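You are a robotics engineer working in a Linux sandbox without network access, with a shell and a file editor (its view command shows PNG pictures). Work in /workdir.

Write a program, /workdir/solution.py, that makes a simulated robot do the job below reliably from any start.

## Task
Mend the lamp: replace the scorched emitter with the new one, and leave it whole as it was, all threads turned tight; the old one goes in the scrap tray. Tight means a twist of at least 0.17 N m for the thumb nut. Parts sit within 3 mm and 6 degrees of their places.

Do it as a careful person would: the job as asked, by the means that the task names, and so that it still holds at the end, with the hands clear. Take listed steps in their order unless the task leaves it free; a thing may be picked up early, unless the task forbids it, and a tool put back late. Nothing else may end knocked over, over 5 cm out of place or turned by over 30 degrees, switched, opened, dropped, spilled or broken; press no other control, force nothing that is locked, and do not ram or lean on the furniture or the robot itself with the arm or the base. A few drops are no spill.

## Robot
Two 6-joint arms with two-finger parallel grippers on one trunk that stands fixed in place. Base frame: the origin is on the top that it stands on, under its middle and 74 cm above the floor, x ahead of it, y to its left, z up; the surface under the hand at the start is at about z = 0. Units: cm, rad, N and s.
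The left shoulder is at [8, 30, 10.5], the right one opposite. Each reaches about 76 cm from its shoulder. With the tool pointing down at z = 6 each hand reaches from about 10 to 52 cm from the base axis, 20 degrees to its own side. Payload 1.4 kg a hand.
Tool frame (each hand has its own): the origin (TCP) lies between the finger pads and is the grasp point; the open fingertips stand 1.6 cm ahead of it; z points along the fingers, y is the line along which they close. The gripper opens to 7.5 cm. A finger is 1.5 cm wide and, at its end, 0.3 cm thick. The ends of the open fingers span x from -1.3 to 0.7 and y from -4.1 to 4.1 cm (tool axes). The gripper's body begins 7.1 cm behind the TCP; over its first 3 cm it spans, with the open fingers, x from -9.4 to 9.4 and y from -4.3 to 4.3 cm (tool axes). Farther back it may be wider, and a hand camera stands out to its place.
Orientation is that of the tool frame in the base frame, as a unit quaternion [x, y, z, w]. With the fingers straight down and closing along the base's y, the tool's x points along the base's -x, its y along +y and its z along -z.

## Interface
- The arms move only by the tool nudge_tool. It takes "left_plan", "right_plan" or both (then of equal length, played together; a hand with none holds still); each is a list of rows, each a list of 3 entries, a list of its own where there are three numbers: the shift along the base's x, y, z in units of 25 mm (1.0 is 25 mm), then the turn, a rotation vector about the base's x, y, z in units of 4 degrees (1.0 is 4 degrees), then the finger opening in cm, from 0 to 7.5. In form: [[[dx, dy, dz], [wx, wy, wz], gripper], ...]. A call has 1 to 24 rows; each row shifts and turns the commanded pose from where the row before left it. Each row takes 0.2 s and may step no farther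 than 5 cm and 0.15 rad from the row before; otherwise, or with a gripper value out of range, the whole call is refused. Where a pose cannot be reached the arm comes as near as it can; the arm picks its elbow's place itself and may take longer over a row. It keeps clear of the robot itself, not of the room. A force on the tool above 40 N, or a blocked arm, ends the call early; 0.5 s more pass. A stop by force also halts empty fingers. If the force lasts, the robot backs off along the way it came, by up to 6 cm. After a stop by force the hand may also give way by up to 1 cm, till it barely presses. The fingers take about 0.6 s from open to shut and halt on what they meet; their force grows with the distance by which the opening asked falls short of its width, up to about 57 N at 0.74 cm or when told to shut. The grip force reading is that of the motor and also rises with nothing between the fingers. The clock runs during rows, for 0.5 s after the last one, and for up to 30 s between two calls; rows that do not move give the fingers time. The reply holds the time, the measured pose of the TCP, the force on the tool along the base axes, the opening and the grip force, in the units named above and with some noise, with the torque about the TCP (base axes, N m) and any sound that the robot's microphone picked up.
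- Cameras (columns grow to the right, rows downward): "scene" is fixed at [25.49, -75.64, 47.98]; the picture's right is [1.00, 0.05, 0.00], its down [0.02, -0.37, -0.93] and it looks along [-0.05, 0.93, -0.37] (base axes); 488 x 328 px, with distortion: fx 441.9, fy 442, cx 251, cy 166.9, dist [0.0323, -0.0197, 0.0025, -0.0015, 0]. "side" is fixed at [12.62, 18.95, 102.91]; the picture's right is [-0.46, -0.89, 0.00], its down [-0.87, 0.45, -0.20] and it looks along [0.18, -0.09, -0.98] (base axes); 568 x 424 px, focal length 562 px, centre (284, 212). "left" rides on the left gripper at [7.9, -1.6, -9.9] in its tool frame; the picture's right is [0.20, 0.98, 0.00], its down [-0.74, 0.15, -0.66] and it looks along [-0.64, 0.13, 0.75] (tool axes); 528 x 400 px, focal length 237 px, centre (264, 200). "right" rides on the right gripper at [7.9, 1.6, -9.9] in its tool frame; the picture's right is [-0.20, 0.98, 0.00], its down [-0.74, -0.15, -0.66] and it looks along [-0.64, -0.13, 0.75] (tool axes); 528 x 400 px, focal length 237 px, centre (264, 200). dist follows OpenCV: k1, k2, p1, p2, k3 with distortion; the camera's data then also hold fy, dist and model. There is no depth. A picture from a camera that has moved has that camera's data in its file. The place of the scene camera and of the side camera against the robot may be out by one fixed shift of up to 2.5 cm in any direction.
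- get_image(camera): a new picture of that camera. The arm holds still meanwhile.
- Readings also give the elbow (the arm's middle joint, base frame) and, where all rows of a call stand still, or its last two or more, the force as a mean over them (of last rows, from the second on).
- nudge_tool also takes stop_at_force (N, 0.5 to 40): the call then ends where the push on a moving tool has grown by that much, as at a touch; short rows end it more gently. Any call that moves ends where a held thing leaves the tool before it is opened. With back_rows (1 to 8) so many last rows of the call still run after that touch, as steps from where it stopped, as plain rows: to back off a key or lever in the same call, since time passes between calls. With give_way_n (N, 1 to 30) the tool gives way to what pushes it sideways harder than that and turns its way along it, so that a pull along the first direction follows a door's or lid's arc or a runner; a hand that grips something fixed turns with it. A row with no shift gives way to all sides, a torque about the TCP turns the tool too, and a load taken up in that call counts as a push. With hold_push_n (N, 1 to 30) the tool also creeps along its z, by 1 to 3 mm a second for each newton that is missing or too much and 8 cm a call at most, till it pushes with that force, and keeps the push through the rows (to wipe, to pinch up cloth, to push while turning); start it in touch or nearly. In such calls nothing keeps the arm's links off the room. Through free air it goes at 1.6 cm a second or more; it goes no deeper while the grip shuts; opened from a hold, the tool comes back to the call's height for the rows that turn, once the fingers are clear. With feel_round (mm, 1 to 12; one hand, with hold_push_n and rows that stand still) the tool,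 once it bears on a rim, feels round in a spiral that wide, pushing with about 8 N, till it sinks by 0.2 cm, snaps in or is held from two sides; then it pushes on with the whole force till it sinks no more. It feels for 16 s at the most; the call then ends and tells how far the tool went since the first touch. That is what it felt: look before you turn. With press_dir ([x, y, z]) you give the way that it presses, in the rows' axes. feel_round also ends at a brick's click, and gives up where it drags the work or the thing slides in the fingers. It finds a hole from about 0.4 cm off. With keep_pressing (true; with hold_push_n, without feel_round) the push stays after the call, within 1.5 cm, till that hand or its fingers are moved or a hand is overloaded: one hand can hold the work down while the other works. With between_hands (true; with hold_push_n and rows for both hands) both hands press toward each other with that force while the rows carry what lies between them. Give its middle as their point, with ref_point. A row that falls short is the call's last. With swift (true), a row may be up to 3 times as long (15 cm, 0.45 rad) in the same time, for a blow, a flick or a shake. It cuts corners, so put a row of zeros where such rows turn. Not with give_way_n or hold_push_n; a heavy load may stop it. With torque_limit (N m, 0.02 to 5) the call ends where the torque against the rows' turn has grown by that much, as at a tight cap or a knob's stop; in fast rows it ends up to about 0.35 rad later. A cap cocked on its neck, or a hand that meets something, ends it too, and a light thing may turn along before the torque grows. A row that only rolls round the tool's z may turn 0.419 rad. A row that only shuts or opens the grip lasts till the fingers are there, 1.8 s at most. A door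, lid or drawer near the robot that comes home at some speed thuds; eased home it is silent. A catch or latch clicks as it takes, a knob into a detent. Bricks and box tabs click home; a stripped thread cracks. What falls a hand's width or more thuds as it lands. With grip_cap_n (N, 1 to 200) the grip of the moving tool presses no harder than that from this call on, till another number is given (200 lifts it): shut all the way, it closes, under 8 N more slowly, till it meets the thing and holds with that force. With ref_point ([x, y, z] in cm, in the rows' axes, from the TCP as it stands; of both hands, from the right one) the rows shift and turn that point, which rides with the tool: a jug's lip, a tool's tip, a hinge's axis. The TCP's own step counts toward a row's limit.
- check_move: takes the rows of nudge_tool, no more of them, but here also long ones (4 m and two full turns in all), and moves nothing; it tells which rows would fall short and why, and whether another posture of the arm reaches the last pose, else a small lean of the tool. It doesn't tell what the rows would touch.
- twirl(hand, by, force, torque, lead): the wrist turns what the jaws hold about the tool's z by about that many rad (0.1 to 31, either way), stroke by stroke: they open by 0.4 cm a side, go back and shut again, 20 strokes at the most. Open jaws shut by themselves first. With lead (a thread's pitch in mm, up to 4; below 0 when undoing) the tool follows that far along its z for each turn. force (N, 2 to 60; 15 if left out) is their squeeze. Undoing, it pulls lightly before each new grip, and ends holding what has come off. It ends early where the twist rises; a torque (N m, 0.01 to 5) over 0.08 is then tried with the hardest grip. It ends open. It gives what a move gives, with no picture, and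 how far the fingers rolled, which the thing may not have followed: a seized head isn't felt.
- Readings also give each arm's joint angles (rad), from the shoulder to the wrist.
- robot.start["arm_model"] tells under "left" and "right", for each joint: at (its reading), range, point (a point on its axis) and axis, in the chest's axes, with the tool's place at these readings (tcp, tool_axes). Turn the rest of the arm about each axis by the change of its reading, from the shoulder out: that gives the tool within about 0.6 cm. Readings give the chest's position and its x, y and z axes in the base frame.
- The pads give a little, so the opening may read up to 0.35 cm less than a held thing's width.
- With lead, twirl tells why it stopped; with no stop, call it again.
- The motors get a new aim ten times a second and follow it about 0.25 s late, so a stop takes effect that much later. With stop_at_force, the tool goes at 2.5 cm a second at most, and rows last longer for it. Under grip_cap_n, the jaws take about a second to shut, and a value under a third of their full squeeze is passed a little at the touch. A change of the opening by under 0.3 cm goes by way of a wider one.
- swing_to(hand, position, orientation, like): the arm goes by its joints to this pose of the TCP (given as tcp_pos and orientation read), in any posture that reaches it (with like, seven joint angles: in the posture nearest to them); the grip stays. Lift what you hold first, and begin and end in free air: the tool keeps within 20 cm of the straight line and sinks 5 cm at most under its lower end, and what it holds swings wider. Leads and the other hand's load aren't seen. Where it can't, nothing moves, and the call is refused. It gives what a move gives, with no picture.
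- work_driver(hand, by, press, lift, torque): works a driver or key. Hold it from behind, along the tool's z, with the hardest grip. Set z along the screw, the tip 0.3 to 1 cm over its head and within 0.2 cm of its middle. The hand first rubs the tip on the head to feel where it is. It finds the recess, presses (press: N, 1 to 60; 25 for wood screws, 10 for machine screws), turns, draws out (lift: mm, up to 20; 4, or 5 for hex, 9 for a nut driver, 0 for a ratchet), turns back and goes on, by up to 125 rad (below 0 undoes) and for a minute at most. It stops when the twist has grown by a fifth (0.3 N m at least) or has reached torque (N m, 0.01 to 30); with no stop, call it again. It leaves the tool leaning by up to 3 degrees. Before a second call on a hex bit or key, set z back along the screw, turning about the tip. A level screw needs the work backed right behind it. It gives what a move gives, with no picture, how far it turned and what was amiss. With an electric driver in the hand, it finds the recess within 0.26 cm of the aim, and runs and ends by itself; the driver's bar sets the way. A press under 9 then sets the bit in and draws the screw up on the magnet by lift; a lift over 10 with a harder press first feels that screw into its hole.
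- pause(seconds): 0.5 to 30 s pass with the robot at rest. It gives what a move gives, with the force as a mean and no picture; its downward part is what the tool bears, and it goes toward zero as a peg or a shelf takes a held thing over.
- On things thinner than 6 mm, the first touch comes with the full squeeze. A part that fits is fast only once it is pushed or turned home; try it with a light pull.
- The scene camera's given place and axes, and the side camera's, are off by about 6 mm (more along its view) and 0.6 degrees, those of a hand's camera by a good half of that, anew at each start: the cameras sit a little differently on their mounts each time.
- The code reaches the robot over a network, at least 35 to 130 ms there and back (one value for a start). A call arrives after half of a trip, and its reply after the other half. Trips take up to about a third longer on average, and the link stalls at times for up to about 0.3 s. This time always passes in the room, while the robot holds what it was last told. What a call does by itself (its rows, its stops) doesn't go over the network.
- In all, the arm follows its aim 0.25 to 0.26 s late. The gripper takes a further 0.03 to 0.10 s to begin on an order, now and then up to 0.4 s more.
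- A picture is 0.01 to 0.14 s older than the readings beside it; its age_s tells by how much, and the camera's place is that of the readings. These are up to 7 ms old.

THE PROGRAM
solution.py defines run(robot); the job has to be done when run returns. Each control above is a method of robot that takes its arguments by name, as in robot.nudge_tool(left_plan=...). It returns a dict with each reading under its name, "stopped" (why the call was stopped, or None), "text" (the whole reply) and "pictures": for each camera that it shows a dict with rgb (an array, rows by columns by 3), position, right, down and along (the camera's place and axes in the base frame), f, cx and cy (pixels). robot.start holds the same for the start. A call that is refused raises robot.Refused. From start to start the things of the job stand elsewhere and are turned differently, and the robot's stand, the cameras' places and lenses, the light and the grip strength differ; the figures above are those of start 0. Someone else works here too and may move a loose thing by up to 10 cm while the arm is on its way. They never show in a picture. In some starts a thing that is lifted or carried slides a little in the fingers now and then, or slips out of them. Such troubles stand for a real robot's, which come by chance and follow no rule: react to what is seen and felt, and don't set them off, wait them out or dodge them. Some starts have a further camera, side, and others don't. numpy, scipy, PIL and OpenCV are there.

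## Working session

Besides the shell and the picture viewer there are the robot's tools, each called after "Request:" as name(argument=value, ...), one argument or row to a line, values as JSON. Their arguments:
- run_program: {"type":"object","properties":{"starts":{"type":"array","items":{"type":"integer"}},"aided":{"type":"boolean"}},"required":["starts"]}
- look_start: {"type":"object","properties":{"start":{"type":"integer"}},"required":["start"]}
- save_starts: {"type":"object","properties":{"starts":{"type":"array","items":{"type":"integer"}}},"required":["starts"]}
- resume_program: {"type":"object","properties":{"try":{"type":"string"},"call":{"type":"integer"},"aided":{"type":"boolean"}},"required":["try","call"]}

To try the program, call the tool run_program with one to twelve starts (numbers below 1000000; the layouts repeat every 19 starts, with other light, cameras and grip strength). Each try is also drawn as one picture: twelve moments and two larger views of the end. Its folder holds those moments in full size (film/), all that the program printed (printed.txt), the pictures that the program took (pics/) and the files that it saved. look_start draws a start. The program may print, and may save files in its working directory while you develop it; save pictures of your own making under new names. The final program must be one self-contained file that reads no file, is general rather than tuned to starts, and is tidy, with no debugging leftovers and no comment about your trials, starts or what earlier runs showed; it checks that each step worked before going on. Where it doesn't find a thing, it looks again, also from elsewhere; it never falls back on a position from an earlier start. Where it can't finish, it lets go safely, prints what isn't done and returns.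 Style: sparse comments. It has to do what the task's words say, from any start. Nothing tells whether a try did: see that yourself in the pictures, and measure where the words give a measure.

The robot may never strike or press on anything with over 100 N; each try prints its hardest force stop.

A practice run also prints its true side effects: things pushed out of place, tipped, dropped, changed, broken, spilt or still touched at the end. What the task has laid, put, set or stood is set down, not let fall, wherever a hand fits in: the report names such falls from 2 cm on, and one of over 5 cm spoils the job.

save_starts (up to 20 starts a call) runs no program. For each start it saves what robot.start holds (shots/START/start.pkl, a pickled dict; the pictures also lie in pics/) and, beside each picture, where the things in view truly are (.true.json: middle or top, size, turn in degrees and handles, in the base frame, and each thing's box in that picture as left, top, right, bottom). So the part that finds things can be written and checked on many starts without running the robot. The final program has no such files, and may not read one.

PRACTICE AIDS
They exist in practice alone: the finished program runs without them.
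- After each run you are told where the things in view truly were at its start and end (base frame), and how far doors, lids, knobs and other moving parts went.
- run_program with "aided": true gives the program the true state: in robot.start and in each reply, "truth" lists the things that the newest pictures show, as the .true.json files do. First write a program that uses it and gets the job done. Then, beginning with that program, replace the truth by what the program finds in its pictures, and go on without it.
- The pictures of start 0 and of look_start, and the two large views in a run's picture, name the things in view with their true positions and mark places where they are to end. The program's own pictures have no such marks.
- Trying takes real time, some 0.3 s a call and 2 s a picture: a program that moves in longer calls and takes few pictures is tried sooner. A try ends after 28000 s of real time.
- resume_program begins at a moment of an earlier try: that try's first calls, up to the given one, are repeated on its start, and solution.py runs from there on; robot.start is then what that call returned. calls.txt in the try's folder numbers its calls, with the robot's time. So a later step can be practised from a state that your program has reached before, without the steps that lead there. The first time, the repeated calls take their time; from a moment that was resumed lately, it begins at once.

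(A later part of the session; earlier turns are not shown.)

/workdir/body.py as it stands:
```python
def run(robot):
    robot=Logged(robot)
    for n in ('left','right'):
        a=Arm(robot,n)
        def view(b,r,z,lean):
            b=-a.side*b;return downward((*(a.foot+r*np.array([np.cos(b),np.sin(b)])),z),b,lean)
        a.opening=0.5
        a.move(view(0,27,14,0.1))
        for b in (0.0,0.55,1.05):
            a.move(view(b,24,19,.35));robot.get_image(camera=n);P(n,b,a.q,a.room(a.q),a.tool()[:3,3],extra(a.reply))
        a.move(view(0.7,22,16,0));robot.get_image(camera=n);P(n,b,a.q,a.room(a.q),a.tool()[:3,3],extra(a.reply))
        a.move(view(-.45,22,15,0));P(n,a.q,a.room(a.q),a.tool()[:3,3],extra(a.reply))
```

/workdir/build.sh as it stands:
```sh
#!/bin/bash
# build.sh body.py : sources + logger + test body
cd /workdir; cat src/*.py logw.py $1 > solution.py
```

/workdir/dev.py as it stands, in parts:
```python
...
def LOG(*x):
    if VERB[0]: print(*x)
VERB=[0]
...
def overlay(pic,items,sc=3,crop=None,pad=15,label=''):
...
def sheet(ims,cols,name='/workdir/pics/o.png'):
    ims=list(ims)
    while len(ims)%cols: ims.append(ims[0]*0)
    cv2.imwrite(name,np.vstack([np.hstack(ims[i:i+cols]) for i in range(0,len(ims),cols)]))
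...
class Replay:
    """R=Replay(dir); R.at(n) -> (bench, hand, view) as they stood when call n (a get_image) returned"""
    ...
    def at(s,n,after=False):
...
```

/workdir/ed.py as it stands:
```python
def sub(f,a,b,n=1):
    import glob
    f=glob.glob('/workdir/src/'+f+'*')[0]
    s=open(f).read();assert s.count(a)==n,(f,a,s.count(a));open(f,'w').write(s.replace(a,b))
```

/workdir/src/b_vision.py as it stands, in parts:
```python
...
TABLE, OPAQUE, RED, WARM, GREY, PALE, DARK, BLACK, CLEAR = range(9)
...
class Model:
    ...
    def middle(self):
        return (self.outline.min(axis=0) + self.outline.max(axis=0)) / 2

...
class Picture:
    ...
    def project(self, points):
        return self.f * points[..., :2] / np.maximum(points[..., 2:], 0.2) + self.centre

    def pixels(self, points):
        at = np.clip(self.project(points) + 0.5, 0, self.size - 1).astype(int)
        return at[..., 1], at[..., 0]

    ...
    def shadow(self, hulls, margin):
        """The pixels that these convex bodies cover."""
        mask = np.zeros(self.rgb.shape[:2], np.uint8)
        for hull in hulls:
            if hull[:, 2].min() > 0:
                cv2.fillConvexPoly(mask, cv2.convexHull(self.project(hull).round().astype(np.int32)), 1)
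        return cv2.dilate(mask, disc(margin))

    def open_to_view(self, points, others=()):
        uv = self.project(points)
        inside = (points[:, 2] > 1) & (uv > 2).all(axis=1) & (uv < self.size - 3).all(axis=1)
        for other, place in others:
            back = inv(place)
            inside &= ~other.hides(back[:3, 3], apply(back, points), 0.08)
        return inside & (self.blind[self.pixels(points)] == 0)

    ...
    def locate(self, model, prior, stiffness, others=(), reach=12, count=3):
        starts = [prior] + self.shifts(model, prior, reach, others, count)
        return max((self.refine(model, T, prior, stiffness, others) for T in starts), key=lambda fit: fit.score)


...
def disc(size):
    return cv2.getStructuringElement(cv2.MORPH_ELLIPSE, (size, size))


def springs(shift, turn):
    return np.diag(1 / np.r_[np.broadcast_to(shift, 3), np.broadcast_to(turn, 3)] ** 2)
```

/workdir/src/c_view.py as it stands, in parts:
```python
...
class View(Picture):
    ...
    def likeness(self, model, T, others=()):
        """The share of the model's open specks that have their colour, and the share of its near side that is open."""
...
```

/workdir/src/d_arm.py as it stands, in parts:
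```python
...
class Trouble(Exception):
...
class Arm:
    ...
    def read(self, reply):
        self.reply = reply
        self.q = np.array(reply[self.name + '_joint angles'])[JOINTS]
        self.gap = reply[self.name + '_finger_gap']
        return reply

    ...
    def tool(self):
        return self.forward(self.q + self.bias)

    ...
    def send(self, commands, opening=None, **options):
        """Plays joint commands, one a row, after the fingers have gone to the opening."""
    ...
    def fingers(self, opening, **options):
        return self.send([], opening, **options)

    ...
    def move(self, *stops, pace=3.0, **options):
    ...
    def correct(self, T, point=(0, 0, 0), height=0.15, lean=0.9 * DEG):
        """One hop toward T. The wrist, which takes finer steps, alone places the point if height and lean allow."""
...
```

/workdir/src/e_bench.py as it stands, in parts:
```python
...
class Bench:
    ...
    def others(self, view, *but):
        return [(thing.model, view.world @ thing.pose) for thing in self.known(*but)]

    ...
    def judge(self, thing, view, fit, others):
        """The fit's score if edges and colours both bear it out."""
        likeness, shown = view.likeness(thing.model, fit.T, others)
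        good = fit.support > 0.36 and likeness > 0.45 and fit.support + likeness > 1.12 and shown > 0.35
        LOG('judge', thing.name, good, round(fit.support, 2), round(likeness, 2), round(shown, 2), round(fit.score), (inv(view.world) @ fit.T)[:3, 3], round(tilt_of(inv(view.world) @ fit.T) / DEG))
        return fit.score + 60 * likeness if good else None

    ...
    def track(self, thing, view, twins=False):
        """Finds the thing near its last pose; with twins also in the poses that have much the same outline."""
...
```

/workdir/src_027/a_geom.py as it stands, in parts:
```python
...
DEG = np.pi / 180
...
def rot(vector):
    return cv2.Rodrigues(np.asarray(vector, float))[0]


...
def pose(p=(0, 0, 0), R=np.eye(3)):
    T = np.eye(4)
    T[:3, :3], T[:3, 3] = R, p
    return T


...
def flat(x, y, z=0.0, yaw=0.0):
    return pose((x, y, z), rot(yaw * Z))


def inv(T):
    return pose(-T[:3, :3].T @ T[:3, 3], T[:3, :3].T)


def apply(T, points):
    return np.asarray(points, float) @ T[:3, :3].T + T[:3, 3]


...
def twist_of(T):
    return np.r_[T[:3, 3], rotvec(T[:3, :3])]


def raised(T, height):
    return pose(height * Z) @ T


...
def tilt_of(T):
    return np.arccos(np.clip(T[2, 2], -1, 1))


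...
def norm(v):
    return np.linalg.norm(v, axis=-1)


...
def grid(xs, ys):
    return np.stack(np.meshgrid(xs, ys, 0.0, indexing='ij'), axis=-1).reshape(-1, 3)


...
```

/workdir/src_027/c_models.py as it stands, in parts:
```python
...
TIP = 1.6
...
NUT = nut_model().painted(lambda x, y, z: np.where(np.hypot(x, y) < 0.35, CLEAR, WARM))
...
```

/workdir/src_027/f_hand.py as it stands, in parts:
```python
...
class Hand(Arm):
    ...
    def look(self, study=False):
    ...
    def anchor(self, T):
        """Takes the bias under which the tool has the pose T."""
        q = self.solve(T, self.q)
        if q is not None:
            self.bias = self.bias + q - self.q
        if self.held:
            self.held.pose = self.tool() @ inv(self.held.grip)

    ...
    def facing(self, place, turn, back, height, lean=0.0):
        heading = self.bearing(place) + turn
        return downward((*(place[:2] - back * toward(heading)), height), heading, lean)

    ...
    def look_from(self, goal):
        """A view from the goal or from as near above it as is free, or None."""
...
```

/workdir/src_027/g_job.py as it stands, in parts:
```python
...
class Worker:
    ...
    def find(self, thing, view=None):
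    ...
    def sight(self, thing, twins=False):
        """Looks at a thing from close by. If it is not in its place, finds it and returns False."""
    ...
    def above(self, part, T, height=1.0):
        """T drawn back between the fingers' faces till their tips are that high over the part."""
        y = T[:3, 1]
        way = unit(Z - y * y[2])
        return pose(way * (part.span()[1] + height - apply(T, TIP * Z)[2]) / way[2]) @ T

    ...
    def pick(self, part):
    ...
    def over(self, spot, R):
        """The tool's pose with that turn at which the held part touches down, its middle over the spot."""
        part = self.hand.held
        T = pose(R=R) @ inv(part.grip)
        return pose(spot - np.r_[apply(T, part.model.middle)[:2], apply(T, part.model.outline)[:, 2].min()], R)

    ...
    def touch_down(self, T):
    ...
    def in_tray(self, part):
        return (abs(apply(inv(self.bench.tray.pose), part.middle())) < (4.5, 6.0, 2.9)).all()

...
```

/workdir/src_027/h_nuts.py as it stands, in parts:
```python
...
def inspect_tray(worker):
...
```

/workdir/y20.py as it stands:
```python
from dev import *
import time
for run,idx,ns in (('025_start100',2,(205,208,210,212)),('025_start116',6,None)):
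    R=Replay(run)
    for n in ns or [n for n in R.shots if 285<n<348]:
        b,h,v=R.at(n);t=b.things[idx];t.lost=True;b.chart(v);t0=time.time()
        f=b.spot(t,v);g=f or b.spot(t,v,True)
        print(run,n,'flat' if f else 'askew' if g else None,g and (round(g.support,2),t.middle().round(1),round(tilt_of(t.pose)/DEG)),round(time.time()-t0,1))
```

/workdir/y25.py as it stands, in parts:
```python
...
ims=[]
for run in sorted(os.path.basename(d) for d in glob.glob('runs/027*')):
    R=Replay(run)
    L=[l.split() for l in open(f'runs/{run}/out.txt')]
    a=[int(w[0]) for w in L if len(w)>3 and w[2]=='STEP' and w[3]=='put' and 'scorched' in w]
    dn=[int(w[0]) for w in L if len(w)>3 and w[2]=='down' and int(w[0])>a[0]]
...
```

View /workdir/pics/o.png

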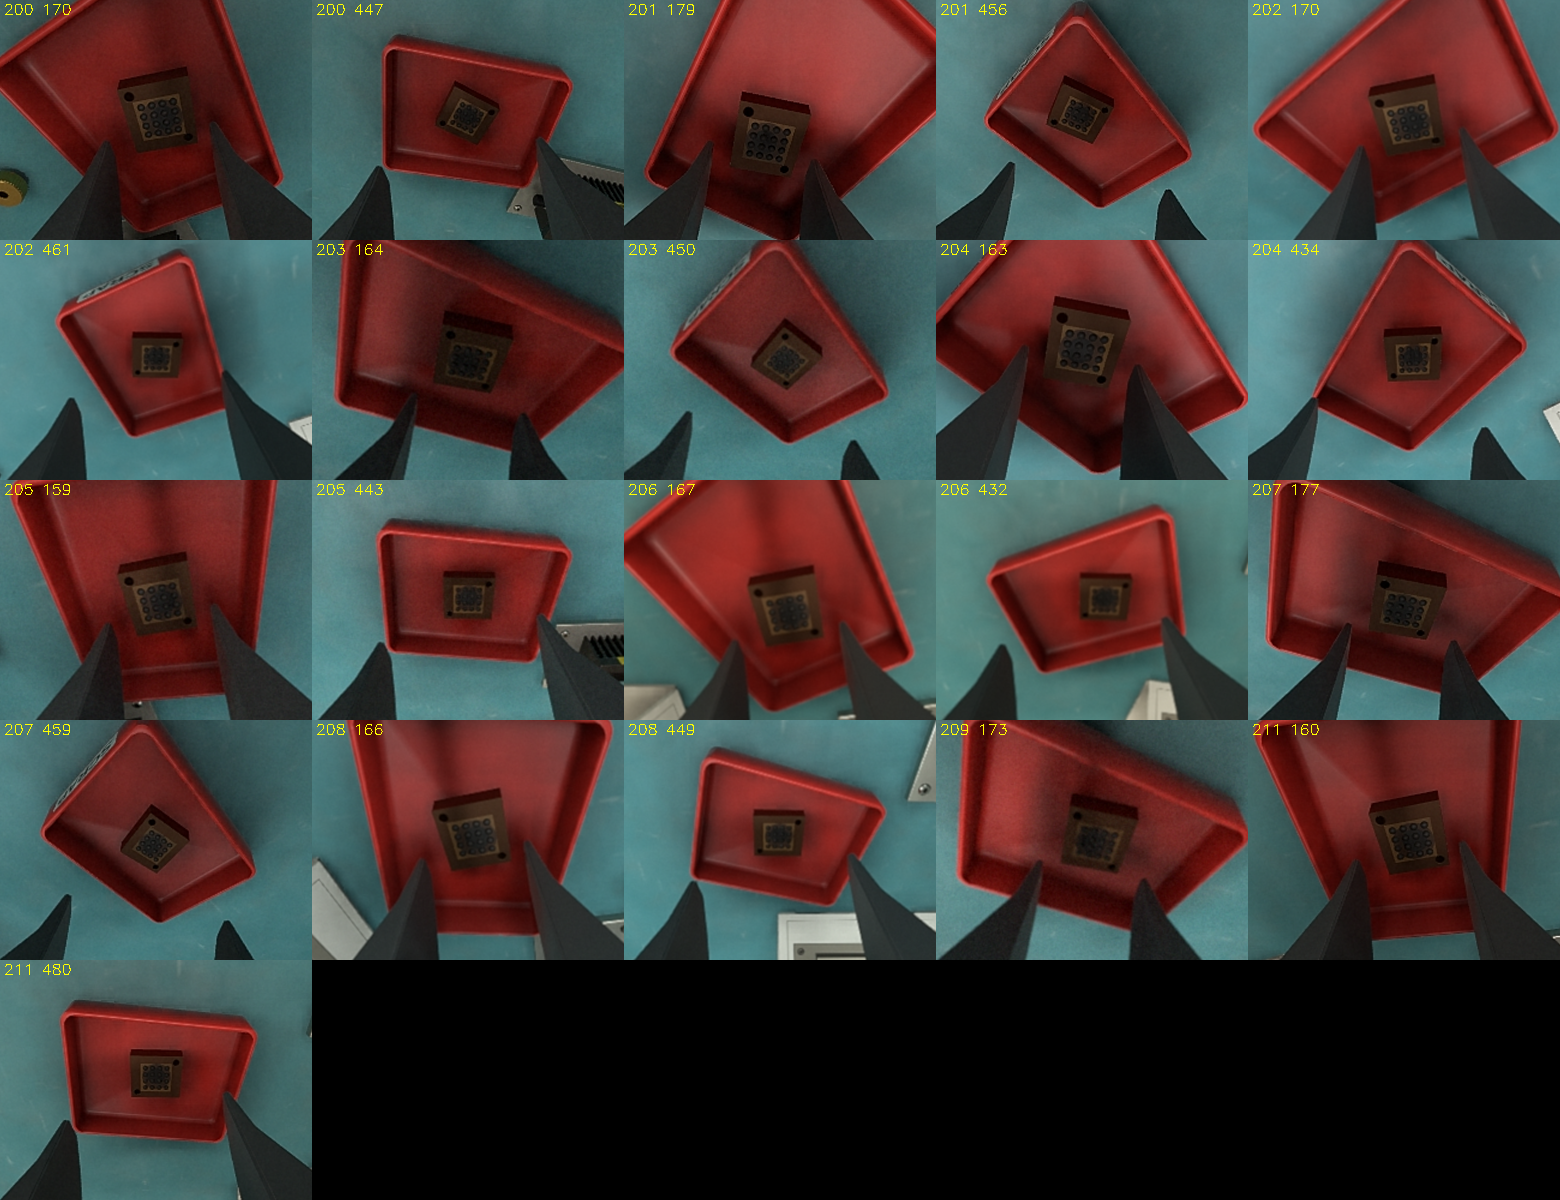

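```bash
cd /workdir && cat > y26.py <<'E'
from dev import *
import sys
def patch(b,v):
    floor=grid(np.arange(-4,4.1,0.25),np.arange(-5.5,5.6,0.25))+0.4*Z
    pts=apply(v.world@b.tray.pose,floor+0.1*Z)
    op=v.open_to_view(pts,b.others(v,b.old))
    other=op&~v.colours[RED][v.pixels(pts)]&v.colours[OPAQUE][v.pixels(pts)]
    m=cv2.morphologyEx(other.reshape(33,45).astype(np.uint8),cv2.MORPH_OPEN,disc(3))
    return m.sum()/16,op.mean()
for run in sorted(os.path.basename(d) for d in glob.glob('runs/027*')):
    R=Replay(run)
    L=[l.split() for l in open(f'runs/{run}/out.txt')]
    ns=sorted({int(w[0]) for w in L if len(w)>5 and w[2]=='judge' and w[3]=='scrap' and w[5]=='True'})
    res=[]
    a=[int(w[0]) for w in L if len(w)>3 and w[2]=='STEP' and w[3]=='put' and 'scorched' in w]
    dn=[int(w[0]) for w in L if len(w)>3 and w[2]=='down' and int(w[0])>a[0]]
    if dn: ns.append(min(s for s in R.shots if s>dn[0]))
    for n in sorted(ns):
        if n not in R.shots: continue
        b,h,v=R.at(n,True)
        if b.tray.pose is None: continue
        f=b.track(b.tray,v)
        if not f: res.append(f'{n}:none');continue
        v.world=f.T@inv(b.tray.pose)
        res.append('%d:%.1f/%.2f'%(n,*patch(b,v)))
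    print(run,*res)
E
python3 y26.py
```

```text
027_start200 24:0.0/0.48 165:24.9/0.95 170:17.1/0.93 448:16.2/0.94
027_start201 27:none 174:19.1/0.95 179:16.4/0.95 457:15.1/0.97
027_start202 24:0.2/1.00 165:22.2/0.95 170:17.5/0.94 462:16.4/0.98
027_start203 27:none 159:8.5/0.90 164:17.5/0.87 451:16.8/0.95
027_start204 27:none 158:24.9/0.92 163:16.9/0.90 435:15.1/1.00
027_start205 24:0.0/0.86 154:22.6/0.90 159:17.3/0.90 444:15.6/0.94
027_start206 24:0.0/0.94 160:24.7/0.95 167:18.1/0.97 433:17.4/0.94
027_start207 27:none 172:9.9/0.87 177:17.0/0.84 460:16.8/0.95
027_start208 24:0.0/0.92 161:21.4/0.91 166:16.8/0.90 450:16.2/0.94
027_start209 27:none 168:10.4/0.90 173:16.2/0.87
027_start210 24:0.0/0.94
027_start211 24:0.0/0.88 155:22.6/0.89 160:16.6/0.89 481:15.8/0.94
```

```bash
cd /workdir && cat > e1.py <<'E'
from ed import sub
sub('g_job','''        back = self.above(part, hand.tool(), 2)
        view = hand.look()
        fit = self.bench.track(part, view)
        if fit and norm(part.middle() - expected) < 0.6:
            hand.anchor(part.pose @ inv(fit.T) @ hand.mount)
            LOG('at', twist_of(inv(part.pose @ grip) @ hand.tool()) / (1, 1, 1, DEG, DEG, DEG))
            miss = apply(inv(hand.tool()) @ part.pose @ grip, TIP * Z) - TIP * Z
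            if (abs(miss) > (0.2, 0.35, 0.13)).any():
                hand.correct(part.pose @ grip, TIP * Z, 0.1)
            hand.fingers(max(width - 0.9, 0))
''','''        back = self.above(part, hand.tool(), 2)
        if self.straddle(part, grip):
            part.settled = False
            hand.fingers(max(width - 0.9, 0))
''')
sub('g_job','''    def close_on(self, part, grip, width):
        hand, expected, part.settled = self.hand, part.middle(), False
''','''    def straddle(self, part, grip):
        """Whether the part shows between the open fingers, which are then put right."""
        hand, expected = self.hand, part.middle()
        for _ in range(3):
            fit = self.bench.track(part, hand.look())
            if not fit or norm(part.middle() - expected) > 0.6:
                return False
            hand.anchor(part.pose @ inv(fit.T) @ hand.mount)
            LOG('at', twist_of(inv(part.pose @ grip) @ hand.tool()) / (1, 1, 1, DEG, DEG, DEG))
            size = (abs(apply(inv(hand.tool()) @ part.pose @ grip, TIP * Z) - TIP * Z) / (0.2, 0.35, 0.13)).max()
            if size > 1:
                hand.correct(part.pose @ grip, TIP * Z, 0.1)
            if size < 2:
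                break
        return True

    def close_on(self, part, grip, width):
        hand = self.hand
''')
sub('g_job','''        hand.move(raised(before, height), pace=0.5)
        if part and hand.tool()[2, 3] < before[2, 3] + height - 0.9:
            hand.send([q])
            hand.held = None
            raise Trouble(f'the {part.name} is stuck')
''','''        for more in (0, 0.6):
            hand.move(raised(before, height + more), pace=0.5)
            if not part or hand.tool()[2, 3] > before[2, 3] + height - 0.9:
                return
        hand.send([q])
        hand.held = None
        raise Trouble(f'the {part.name} is stuck')
''')
sub('g_job','''                self.touch_down(self.over(spot, R))
                part.settled = self.sight(part, twins=True)
''','''                self.touch_down(self.over(spot, R))
                part.settled = tilt_of(part.pose) < 0.2
                part.settled = self.sight(part, twins=True)
''')
sub('g_job','''    def in_tray(self, part):
        return (abs(apply(inv(self.bench.tray.pose), part.middle())) < (4.5, 6.0, 2.9)).all()

    def discard(self, part):
        hand, tray = self.hand, self.bench.tray
        if not hand.held:
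            if part.lost:
                self.find(part)
            if self.in_tray(part):
                return
            self.pick(part)
''','''    def in_tray(self, part):
        """Looks into the tray, where the part shows as a patch that is not red."""
        hand, bench, tray = self.hand, self.bench, self.bench.tray
        floor = grid(np.arange(-4, 4.1, 0.25), np.arange(-5.5, 5.6, 0.25)) + 0.5 * Z
        for back, lean in ((3, 0), (6, 0.2), (10, 0.4), (14, 0.5)):
            view = hand.look_from(hand.facing(tray.middle(), 0, back, 12, lean))
            fit = view and bench.track(tray, view)
            if fit:
                view.world, points = fit.T @ inv(tray.pose), apply(fit.T, floor)
                patch = view.open_to_view(points, bench.others(view, part)) & ~view.colours[RED][view.pixels(points)]
                LOG('patch', patch.sum())
                if part.lost and patch.sum() > 50:
                    part.pose = tray.pose @ pose(floor[patch].mean(axis=0))
                part.lost = patch.sum() <= 50
                return not part.lost
            if view:
                self.find(tray, view)
        raise Trouble('the scrap tray cannot be looked into')

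    def discard(self, part):
        hand, tray = self.hand, self.bench.tray
        if not hand.held:
            if not part.mounted and self.in_tray(part):
                return
            self.pick(part)
''')
sub('g_job','''            self.sight(part)
            if self.in_tray(part):
                part.grip = None
                return
''','''            if self.in_tray(part):
                return
''')
sub('h_nuts','''def inspect_tray(worker):
    hand, bench = worker.hand, worker.bench
    views = (hand.look_from(hand.facing(bench.tray.middle(), 0, back, 12, lean)) for back, lean in ((3, 0), (6, 0.2), (10, 0.4)))
    if not hand.held and next(filter(None, views), None):
        worker.sight(bench.tray)
        worker.sight(bench.old)
    worker.discard(bench.old)


''','')
sub('h_nuts',"lambda: inspect_tray(worker))]","lambda: worker.discard(bench.old))]")
E
python3 e1.py; cat > y27.py <<'E'
# margins for a truly upside-down nut
from dev import *
import sys
run='015_start106'
print(open(f'runs/{run}/out.txt').read()[-1500:])
E
python3 y27.py; grep -l "FOUND thumb nut.* 180$" runs/*/out.txt; grep -h "FOUND thumb" runs/02*/out.txt | head -40
```

```text
5 t 1117.0 [ 0.4  -0.18  9.61] -1.089 1.71 0.1 [4.0, 0.0, 0.4] [-0.05, 0.0, 0.04] ([26.3, 36.0, 0.8], 134.0, 180) []
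lag 0.013 t 1118.2 [ 0.37 -0.07  9.59] -1.128 1.71 0.0 [3.9, -1.3, 1.0] [-0.04, 0.01, 0.03] ([26.3, 36.0, 0.8], 134.0, 180) []
lag 0.009 t 1119.5 [ 0.39 -0.14  9.6 ] -1.174 1.71 0.0 [3.7, -0.6, 0.5] [-0.05, 0.02, 0.03] ([26.3, 36.0, 0.8], 134.0, 180) []
lag 0.012 t 1120.7 [ 0.32 -0.04  9.56] -1.208 1.71 0.0 [3.3, -1.1, 1.8] [-0.06, 0.01, 0.07] ([26.3, 36.0, 0.8], 134.0, 180) []
lag 0.008 t 1121.9 [0.23 0.05 9.71] -1.251 1.71 0.1 [3.8, -0.7, 0.8] [0.02, 0.03, 0.05] ([26.3, 36.0, 0.8], 134.0, 180) []
lag 0.011 t 1123.2 [ 0.32 -0.1   9.71] -1.291 1.71 0.1 [3.0, -1.2, 0.5] [-0.06, 0.02, 0.03] ([26.3, 36.0, 0.8], 134.0, 180) []
lag 0.017 t 1124.4 [ 0.3  -0.13  9.62] -1.326 1.71 0.1 [4.3, -1.2, 0.9] [-0.02, -0.01, 0.03] ([26.3, 36.0, 0.8], 134.0, 180) []
lag 0.012 t 1125.7 [0.21 0.01 9.74] -1.368 1.71 0.0 [3.3, -0.8, 1.2] [-0.03, 0.04, 0.07] ([26.3, 36.0, 0.8], 134.0, 180) []
lag 0.014 t 1126.9 [ 0.31 -0.09  9.74] -1.408 1.71 0.0 [4.0, -0.3, 0.9] [-0.08, -0.03, 0.04] ([26.3, 36.0, 0.8], 134.0, 180) []
lag 0.011 t 1128.2 [ 0.41 -0.1   9.69] -1.45 1.71 0.1 [3.7, -0.5, 1.1] [-0.03, 0.0, 0.04] ([26.3, 36.0, 0.8], 134.0, 180) []
lag 0.006 t 1129.4 [0.31 0.03 9.71] -1.492 1.71 0.0 [3.6, -0.8, 1.1] [0.0, 0.01, 0.06] ([26.3, 36.0, 0.8], 134.0, 180) []
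lag 0.009 t 1130.7 [ 0.19 -0.07  9.72] -1.534 1.71 0.0 [3.6, -1.3, 0.2] [0.04, 0.0, 0.04] ([26.3, 36.0, 0.8], 134.0, 180) []

86 161 FOUND thumb nut [28.67 -1.96  7.75] 117 0
252 479 FOUND thumb nut [31.73 35.17  0.  ] 67 0
296 568 FOUND thumb nut [29.39 -2.64  7.81] 141 0
300 579 FOUND thumb nut [29.57 -2.68  7.81] 118 0
309 601 FOUND thumb nut [29.59 -2.25  7.81] 124 0
318 626 FOUND thumb nut [29.54 -2.26  7.81] 101 0
334 659 FOUND thumb nut [30.16 -2.9   7.81] 87 0
347 691 FOUND thumb nut [17.33 -2.83  0.  ] 79 0
215 414 FOUND thumb nut [20.81  5.34  0.  ] 119 0
264 497 FOUND thumb nut [33.97 33.2   0.  ] 80 0
303 574 FOUND thumb nut [33.95 32.95  0.  ] 83 0
315 601 FOUND thumb nut [33.95 33.17  0.  ] 83 0
354 680 FOUND thumb nut [33.94 33.    0.  ] 89 0
392 758 FOUND thumb nut [33.93 32.95  0.  ] 94 0
400 776 FOUND thumb nut [33.96 33.19  0.  ] 95 0
412 801 FOUND thumb nut [33.98 33.18  0.  ] 95 0
444 868 FOUND thumb nut [33.94 33.03  0.  ] 95 0
472 927 FOUND thumb nut [33.97 33.09  0.2 ] 95 10
484 951 FOUND thumb nut [33.98 33.14  0.  ] 94 0
522 1028 FOUND thumb nut [33.91 32.99  0.  ] 99 0
562 1110 FOUND thumb nut [33.94 33.01  0.  ] 105 0
570 1128 FOUND thumb nut [33.88 33.18  0.  ] 98 0
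590 1171 FOUND thumb nut [33.95 33.17  0.  ] 99 0
630 1255 FOUND thumb nut [33.96 32.99  0.  ] 102 0
662 1322 FOUND thumb nut [33.83 33.05 -0.02] 100 10
701 1403 FOUND thumb nut [33.88 33.02  0.  ] 94 0
709 1421 FOUND thumb nut [33.95 33.15  0.  ] 97 0
721 1447 FOUND thumb nut [33.9  33.13  0.  ] 95 0
729 1464 FOUND thumb nut [33.97 33.14  0.  ] 96 0
737 1480 FOUND thumb nut [33.99 33.18  0.  ] 92 0
776 1560 FOUND thumb nut [33.94 32.95  0.  ] 95 0
788 1587 FOUND thumb nut [33.9  33.12  0.  ] 88 0
827 1665 FOUND thumb nut [33.92 33.01  0.  ] 94 0
839 1692 FOUND thumb nut [34.   33.19  0.  ] 92 0
877 1770 FOUND thumb nut [33.92 33.02  0.  ] 95 0
889 1797 FOUND thumb nut [33.91 33.11  0.  ] 95 0
935 1890 FOUND thumb nut [33.89 33.07  0.  ] 96 0
947 1917 FOUND thumb nut [33.93 33.16  0.  ] 96 0
959 1943 FOUND thumb nut [33.98 33.17  0.  ] 95 0
978 1983 FOUND thumb nut [34.02 33.18  0.07] 95 11
```

```bash
cd /workdir && cat > y27.py <<'E'
# margins for a truly upside-down nut
from dev import *
import sys
run=glob.glob('runs/015_start106')[0]
V=views(run,['left']);print(len(V));ims=[]
for i,a,mk in V:
    v=mk();p=apply(v.world,(26.3,36,0.8))
    if not v.open_to_view(p[None])[0] or norm(p)>26: continue
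    sc=[]
    for T in (flat(26.3,36),flat(26.3,36,1.45)@pose(R=rot(np.pi*X))):
        f=v.locate(NUT,v.world@T,springs(1.0,0.06),(),30,6);sc.append((f.score,60*v.likeness(NUT,f.T)[0],f.support,f.T))
    if max(s[1] for s in sc)<25: continue
    print(i,round(norm(p)),[(round(s[0]),round(s[1]),round(s[2],2)) for s in sc])
    ims.append(overlay(v,[(NUT,sc[1][3])],4,crop=(60,60),label=str(i)))
if ims: sheet(ims[:24],6)
E
python3 y27.py | tail -30
```

```text
17
```

View /workdir/pics/o.png

```text
The path /workdir/pics/o.png does not exist. Please provide a valid path.
```

```bash
cd /workdir && cat > y27.py <<'E'
from dev import *
import sys
run=glob.glob('runs/015_start106')[0]
V=views(run,['left']);print(len(V));ims=[]
for i,a,mk in V:
    v=mk();p=apply(v.world,(26.3,36,0.8))
    print(i,v.project(p).round(),round(norm(p)),v.open_to_view(p[None]))
    ims.append(overlay(v,[(NUT,v.world@flat(26.3,36))],0.6,label=str(i)))
sheet(ims[-12:],4)
E
python3 y27.py | tail -30
```

```text
17
1 [350. 228.] 28 [ True]
3 [350. 228.] 28 [ True]
6 [343. 227.] 29 [ True]
9 [344. 227.] 29 [ True]
12 [343. 226.] 29 [ True]
16 [343. 225.] 29 [ True]
20 [344. 225.] 29 [ True]
24 [344. 226.] 29 [ True]
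28 [344. 226.] 29 [ True]
31 [344. 226.] 29 [ True]
34 [344. 225.] 29 [ True]
38 [344. 226.] 29 [ True]
41 [343. 225.] 29 [ True]
45 [344. 223.] 29 [ True]
49 [344. 227.] 29 [ True]
52 [344. 227.] 29 [ True]
55 [344. 226.] 29 [ True]
```

View /workdir/pics/o.png

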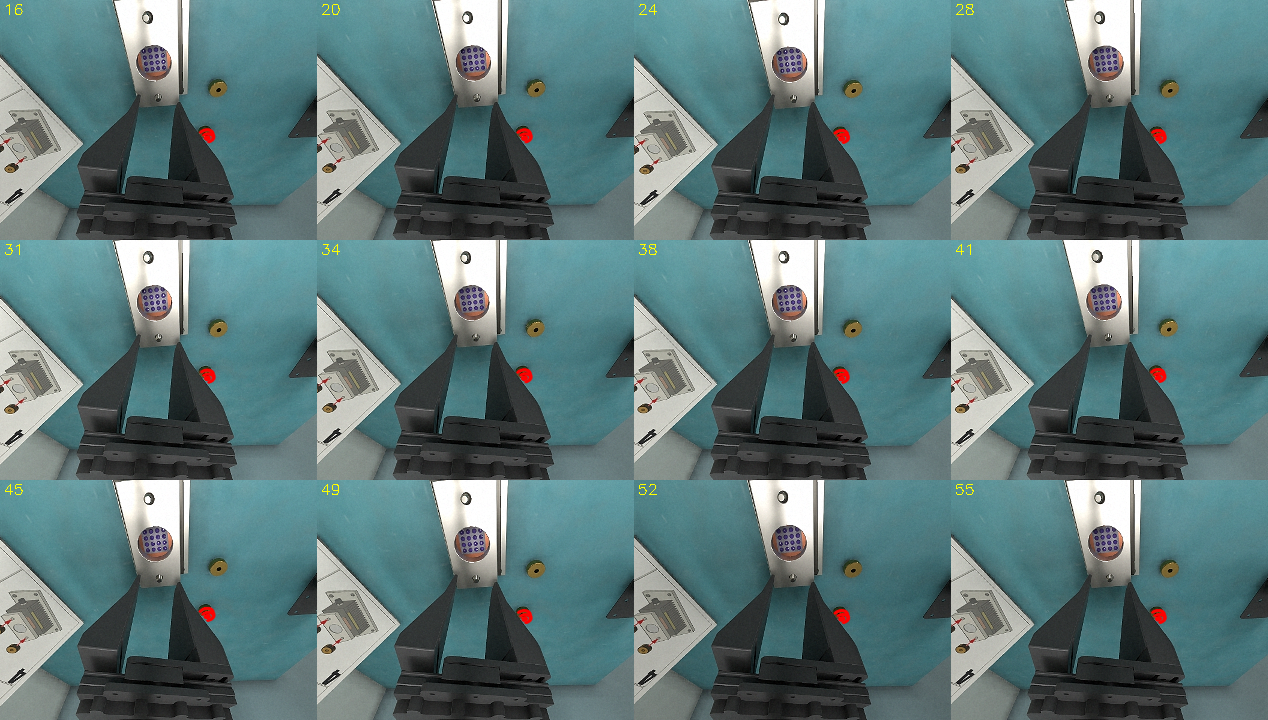

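```bash
cd /workdir && for d in runs/02[3457]*; do echo "$d: $(awk '$3=="TROUBLE"{$2="";$3="";printf "%s;",substr($0,1,48)}' $d/out.txt | cut -c1-200)"; done
```

```text
runs/023_start100: 28   a thumb nut is not on its stud;33   a thumb nut is not on its stud;41   a thumb nut is not on its stud;46   a thumb nut is not on its stud;84   a thumb nut is not on its stud;96   stopped in row 
runs/023_start106: 250   the thumb nut slipped out;
runs/023_start108: 
runs/023_start111: 28   a thumb nut is not on its stud;33   a thumb nut is not on its stud;51   a thumb nut is not on its stud;61   a thumb nut is not on its stud;75   a thumb nut is not on its stud;89   a thumb nut is 
runs/024_start100: 163   the new emitter was not found;165   a pose is out of reach;167   a pose is out of reach;169   a pose is out of reach;171   a pose is out of reach;173   a pose is out of reach;175   a pose is out
runs/024_start111: 383   the thumb nut slid in the fingers;662   the scorched emitter cannot be gripped whe;
runs/024_start112: 543   the hand does not come to the thumb nut;574   the hand does not come to the thumb nut;589   the hand does not come to the thumb nut;601   the hand does not come to the thumb nut;613   the hand d
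runs/024_start116: 161   there is no clear way;162   there is no clear way;163   there is no clear way;164   there is no clear way;165   there is no clear way;166   there is no clear way;167   there is no clear way;168 
runs/025_start100: 203   the window frame slipped out;
runs/025_start108: 334   the thumb nut does not go onto its seat;350   the thumb nut slid in the fingers;408   the thumb nut slid in the fingers;422   the thumb nut slid in the fingers;590   the thumb nut slid in the fi
runs/025_start116: 
runs/025_start117: 
runs/027_start200: 
runs/027_start201: 
runs/027_start202: 
runs/027_start203: 
runs/027_start204: 
runs/027_start205: 299   stopped in row 5 (right hand): the held th;
runs/027_start206: 
runs/027_start207: 
runs/027_start208: 
runs/027_start209: 522   the thumb nut could not be gripped;889   the thumb nut could not be gripped;
runs/027_start210: 152   the scorched emitter slipped out;200   the scorched emitter could not be gripped;249   the scorched emitter could not be gripped;298   the scorched emitter could not be gripped;438   the scorche
runs/027_start211: 170   the new emitter slipped out;172   stopped in row 1 (right hand): the held th;188   the new emitter is stuck;
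```

```bash
cd /workdir && cat body_nut.py; cat > e2.py <<'E'
from ed import sub
sub('e_bench','''            score = self.judge(thing, view, fit, others)
            doubted''','''            score = self.judge(thing, view, fit, others)
            score = score and score + 8 * (tilt_of(T) < 0.01)
            doubted''')
E
python3 e2.py; cat > y28.py <<'E'
from dev import *
import sys
run,idx=sys.argv[1],int(sys.argv[2]);R=Replay(run)
for n in [n for n in R.shots if int(sys.argv[3])<=n<=int(sys.argv[4])]:
    b,h,v=R.at(n);t=b.things[idx];t.settled=False;t0=t.pose
    f=b.track(t,v,True)
    print(n,t0[:3,3].round(1),round(tilt_of(t0)/DEG),'->',f and (round(f.support,2),round(v.likeness(t.model,f.T,b.others(v,t))[0],2),t.middle().round(2),round(tilt_of(t.pose)/DEG)))
E
python3 y28.py 027_start209 5 240 290; python3 y28.py 027_start210 3 152 200; python3 y20.py
```

```text
def _run(robot):
    bench = Bench()
    hand, view, fit = choose_hand([Hand(robot, name, bench) for name in ('right', 'left')])
    worker = Worker(hand)
    worker.survey(view, fit)
    s = Stud(worker, bench.nuts[0])
    LOG('STEP', 'take off the first')
    persist(worker, s.undo)
    V = [(3.4, 0.25, 0.3), (0.6, 0.08, 0.3), (1.5, 0.12, 0.6), (0.25, 0.08, 0.3)]
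    def cycle(i):
        by, pace, press = V[i % 4]
        if s.carries_nut():
            s.undo()
        worker.take_squarely(s.nut)
        seat = worker.thread(s.nut, s.place(0, THREAD), STUD_TOP - NUT_FOOT - THREAD)
        s.angle, s.height = yaw_of(inv(s.seat) @ seat), THREAD
        tilt = tilt_of(s.nut.pose)
        hand.held, s.nut.pose = None, seat
        s.turn(max(s.angle - by, -STROKE), grip=s.nut.grip, press=press, pace=pace)
        off = s.comes_off(s.nut.grip)
        LOG('RESULT', by, pace, press, round(tilt / DEG, 1), 'OFF' if off else 'held')
        if not off:
            for _ in range(3):
                s.turn(max(-STROKE, STROKE - by - 1.0), NUT_OPEN)
                s.line_up()
                s.turn(STROKE, NUT_SHUT)
                if s.comes_off():
                    worker.lift(1.0)
                    break
    for i in range(16):
        LOG('STEP', 'screw on the', i)
        hand.relax()
        persist(worker, lambda: cycle(i))
        if Logged.t > 900: break
241 [33.9 33.   0. ] 0 -> None
244 [33.9 33.   0. ] 0 -> (np.float64(0.5), np.float64(0.88), array([33.85, 33.09,  0.73]), 0)
246 [34.  33.1  1.5] 180 -> (np.float64(0.59), np.float64(0.83), array([33.9 , 33.09,  0.73]), 0)
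248 [33.7 33.1 -0.3] 13 -> (np.float64(0.66), np.float64(0.79), array([33.78, 33.01,  0.73]), 0)
250 [34.  33.1  1.5] 180 -> (np.float64(0.59), np.float64(0.8), array([33.74, 33.09,  0.73]), 0)
252 [34.2 33.1  1.6] 169 -> (np.float64(0.58), np.float64(0.84), array([33.91, 33.08,  0.73]), 0)
254 [34.2 33.   1.7] 169 -> (np.float64(0.57), np.float64(0.88), array([33.78, 33.  ,  0.73]), 0)
256 [34.2 33.   1.7] 169 -> (np.float64(0.58), np.float64(0.8), array([33.65, 33.15,  0.73]), 0)
258 [34.2 33.   1.7] 169 -> (np.float64(0.65), np.float64(0.72), array([33.85, 33.01,  0.73]), 0)
260 [33.8 33.   0. ] 0 -> (np.float64(0.53), np.float64(0.94), array([33.9 , 32.95,  0.73]), 0)
262 [33.8 33.   0. ] 0 -> (np.float64(0.44), np.float64(0.96), array([33.93, 33.05,  0.73]), 0)
264 [33.8 33.   0. ] 0 -> (np.float64(0.64), np.float64(0.88), array([33.97, 33.2 ,  0.73]), 0)
266 [34.  33.2  0. ] 0 -> (np.float64(0.55), np.float64(0.91), array([33.92, 33.01,  0.73]), 0)
268 [34.  33.2  0. ] 0 -> (np.float64(0.58), np.float64(0.83), array([33.68, 32.97,  0.73]), 0)
270 [34.  33.2  0. ] 0 -> (np.float64(0.56), np.float64(0.73), array([33.87, 32.95,  0.73]), 0)
273 [34.  33.2  0. ] 0 -> (np.float64(0.73), np.float64(0.98), array([33.97, 32.82,  0.52]), 24)
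275 [34.  33.2  0. ] 0 -> (np.float64(0.63), np.float64(0.74), array([33.87, 33.07,  0.73]), 0)
277 [33.9 33.1  0. ] 0 -> (np.float64(0.54), np.float64(0.93), array([33.87, 33.17,  0.73]), 0)
279 [33.9 33.1  0. ] 0 -> (np.float64(0.48), np.float64(0.94), array([33.96, 33.01,  0.73]), 0)
281 [33.9 33.1  0. ] 0 -> (np.float64(0.4), np.float64(0.96), array([33.98, 33.09,  0.73]), 0)
284 [33.9 33.1  0. ] 0 -> (np.float64(0.66), np.float64(0.67), array([33.86, 33.07,  0.73]), 0)
286 [33.9 33.1  0. ] 0 -> (np.float64(0.55), np.float64(0.93), array([33.93, 33.16,  0.73]), 0)
288 [33.9 33.1  0. ] 0 -> (np.float64(0.45), np.float64(0.96), array([33.94, 33.04,  0.73]), 0)
290 [33.9 33.1  0. ] 0 -> (np.float64(0.4), np.float64(0.97), array([33.96, 33.01,  0.73]), 0)
154 [ 37.1 -21.6   6.9] 1 -> None
156 [ 41.1 -16.3   1.2] 180 -> (np.float64(0.64), np.float64(0.76), array([ 41.08, -16.44,   0.79]), 172)
158 [ 41.2 -16.4   1.4] 172 -> (np.float64(0.7), np.float64(0.65), array([ 41.14, -16.33,   0.91]), 171)
160 [ 41.2 -16.3   1.5] 171 -> (np.float64(0.68), np.float64(0.65), array([ 41.07, -16.23,   0.95]), 171)
162 [ 41.2 -16.2   1.5] 171 -> (np.float64(0.72), np.float64(0.67), array([ 41.14, -16.24,   0.92]), 171)
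164 [ 41.2 -16.2   1.5] 171 -> None
166 [ 41.2 -16.2   1.5] 171 -> (np.float64(0.69), np.float64(0.71), array([ 41.12, -16.25,   0.98]), 171)
168 [ 41.2 -16.3   1.6] 171 -> (np.float64(0.64), np.float64(0.66), array([ 41.07, -16.22,   0.92]), 171)
170 [ 41.2 -16.2   1.5] 171 -> (np.float64(0.69), np.float64(0.67), array([ 41.09, -16.21,   0.9 ]), 171)
172 [ 41.2 -16.2   1.5] 171 -> None
174 [ 41.2 -16.2   1.5] 171 -> (np.float64(0.71), np.float64(0.7), array([ 41.15, -16.26,   1.01]), 171)
176 [ 41.2 -16.3   1.6] 171 -> (np.float64(0.7), np.float64(0.68), array([ 41.13, -16.28,   0.95]), 171)
178 [ 41.2 -16.3   1.5] 171 -> None
180 [ 41.2 -16.3   1.5] 171 -> (np.float64(0.65), np.float64(0.71), array([ 41.19, -16.3 ,   0.97]), 171)
182 [ 41.3 -16.3   1.6] 171 -> (np.float64(0.7), np.float64(0.67), array([ 41.14, -16.26,   1.  ]), 171)
184 [ 41.2 -16.3   1.6] 171 -> None
186 [ 41.2 -16.3   1.6] 171 -> (np.float64(0.65), np.float64(0.71), array([ 41.16, -16.31,   0.94]), 171)
188 [ 41.3 -16.3   1.5] 171 -> (np.float64(0.68), np.float64(0.66), array([ 41.08, -16.2 ,   0.87]), 171)
190 [ 41.2 -16.2   1.5] 171 -> None
192 [ 41.2 -16.2   1.5] 171 -> (np.float64(0.62), np.float64(0.69), array([ 41.22, -16.27,   1.  ]), 171)
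194 [ 41.3 -16.3   1.6] 171 -> (np.float64(0.71), np.float64(0.67), array([ 41.14, -16.21,   0.98]), 171)
196 [ 41.2 -16.2   1.6] 171 -> None
198 [ 41.2 -16.2   1.6] 171 -> (np.float64(0.72), np.float64(0.72), array([ 41.19, -16.24,   0.97]), 171)
200 [ 41.3 -16.2   1.6] 171 -> (np.float64(0.66), np.float64(0.67), array([ 41.1 , -16.29,   0.94]), 171)
025_start100 205 flat (np.float64(0.89), array([ 33. , -35.2,   0.5]), 0) 1.5
025_start100 208 flat (np.float64(0.77), array([ 33.1, -35.2,   0.5]), 0) 1.3
025_start100 210 flat (np.float64(0.77), array([ 33. , -35.3,   0.5]), 0) 1.5
025_start100 212 askew (np.float64(0.43), array([ 35. , -31.2,   2.1]), 116) 6.3
025_start116 292 None None 3.0
025_start116 294 flat (np.float64(0.38), array([17.6, -3.8,  1.2]), 90) 1.1
025_start116 296 None None 0.4
025_start116 298 None None 0.4
025_start116 300 None None 0.4
025_start116 302 None None 2.6
025_start116 304 None None 0.4
025_start116 306 flat (np.float64(0.7), array([17.2, -3. ,  0.7]), 0) 0.9
025_start116 309 flat (np.float64(0.75), array([17.3, -2.9,  0.7]), 0) 0.9
025_start116 311 None None 0.3
025_start116 313 None None 0.3
025_start116 315 flat (np.float64(0.75), array([17.3, -2.9,  0.7]), 0) 0.9
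025_start116 318 flat (np.float64(0.75), array([17.3, -2.9,  0.7]), 0) 0.9
025_start116 320 None None 0.3
025_start116 322 None None 2.0
025_start116 324 None None 0.4
025_start116 326 None None 0.3
025_start116 328 flat (np.float64(0.63), array([17.3, -3.2,  0.7]), 0) 1.1
025_start116 331 flat (np.float64(0.72), array([17.3, -3. ,  0.7]), 0) 1.1
025_start116 334 None None 2.9
025_start116 336 None None 0.4
025_start116 338 None None 0.4
025_start116 340 flat (np.float64(0.71), array([17.2, -3. ,  0.7]), 0) 1.1
025_start116 343 flat (np.float64(0.75), array([17.3, -2.9,  0.7]), 0) 1.0
025_start116 345 flat (np.float64(0.76), array([17.2, -3. ,  0.7]), 0) 1.0
025_start116 347 flat (np.float64(0.74), array([17.3, -2.9,  0.7]), 0) 0.8
```

```bash
cd /workdir && cat > y29.py <<'E'
from dev import *
import sys
VERB[0]=1;np.set_printoptions(precision=2,suppress=True,legacy='1.25');ims=[]
for a in sys.argv[1:]:
    run,idx,ns=a.split(':');R=Replay(run)
    for n in map(int,ns.split(',')):
        b,h,v=R.at(n);t=b.things[int(idx)];t.settled=False;t0=t.pose;print(n)
        f=b.track(t,v)
        c=v.project(apply(v.world,t.middle()));a0=np.clip(c-(60,50),0,v.size-(120,100)).astype(int)
        v.rgb=255*(v.rgb/255)**0.6
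        ims+=[overlay(v,it,3,crop=[*a0,*(a0+(120,100))],label=str(n)) for it in ([],[(t.model,f.T if f else v.world@t0,b.others(v,t))])]
sheet(ims,4)
E
python3 y29.py 027_start210:3:164,172,178 027_start209:5:241,273,281
```

```text
164
judge scorched emitter False 0.68 0.32 0.99 32 [ 41.09 -16.15   1.58] 171
172
judge scorched emitter False 0.6 0.27 0.98 26 [ 41.13 -16.08   1.56] 171
178
judge scorched emitter False 0.63 0.31 0.98 27 [ 41.1  -16.09   1.57] 171
241
273
judge thumb nut True 0.73 0.98 1.0 23 [34.05 32.54 -0.14] 24
281
judge thumb nut True 0.4 0.96 1.0 7 [33.98 33.08 -0.12] 0
```

View /workdir/pics/o.png

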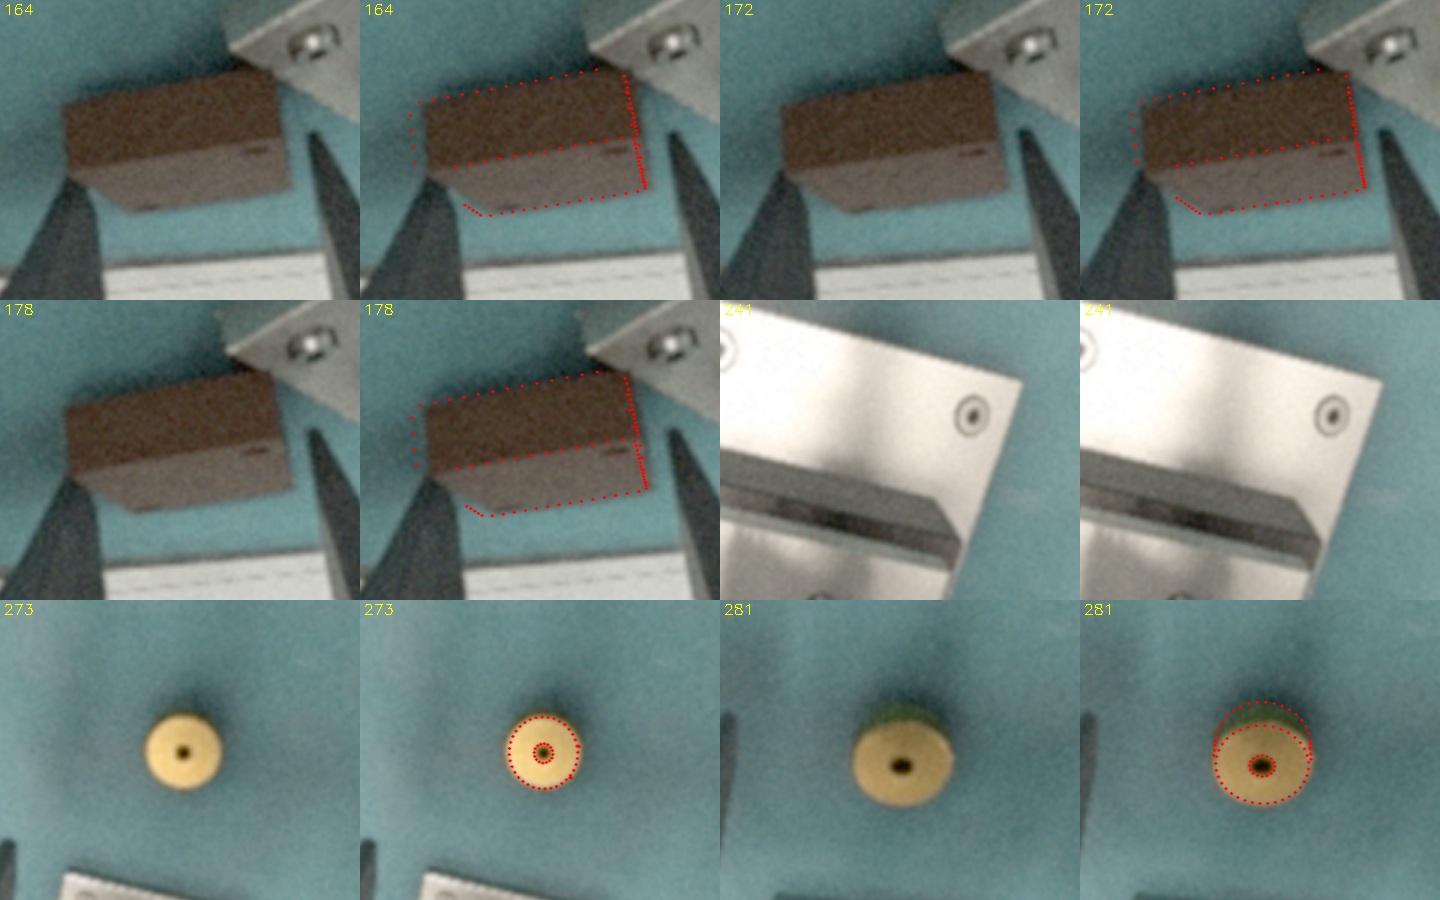

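```bash
cd /workdir && cat > e3.py <<'E'
from ed import sub
sub('b_vision','DARK, BLACK, CLEAR = range(9)','DARK, CLEAR = range(8)')
sub('c_view',', ~table & ~red & (light < 110), rgb.max(axis=2) < 36])',', ~table & ~red & (light < 110)])')
sub('c_view','''        at = self.pixels(points[keep])
        matches = np.maximum(self.colours[(specks[keep, 3].astype(int),) + at], 0.5 * self.colours[BLACK][at])
''','''        matches = self.colours[(specks[keep, 3].astype(int),) + self.pixels(points[keep])]
''')
sub('g_job','''            fit = self.bench.track(part, hand.look())
''','''            view = hand.look()
            # Metal loses its colour in the hand's shadow.
            view.colours[WARM] = view.colours[OPAQUE]
            fit = self.bench.track(part, view)
''')
sub('g_job','''            self.sight(part, twins=fresh)
        raise''','''            self.sight(part, twins=fresh)
        part.lost = True
        part.mirages.append(part.middle())
        raise''')
sub('e_bench','fit.support > 0.36 and','fit.support > 0.32 and')
E
python3 e3.py; ./build.sh /dev/null; python3 -c "import solution"
```

```text
(no output)
```

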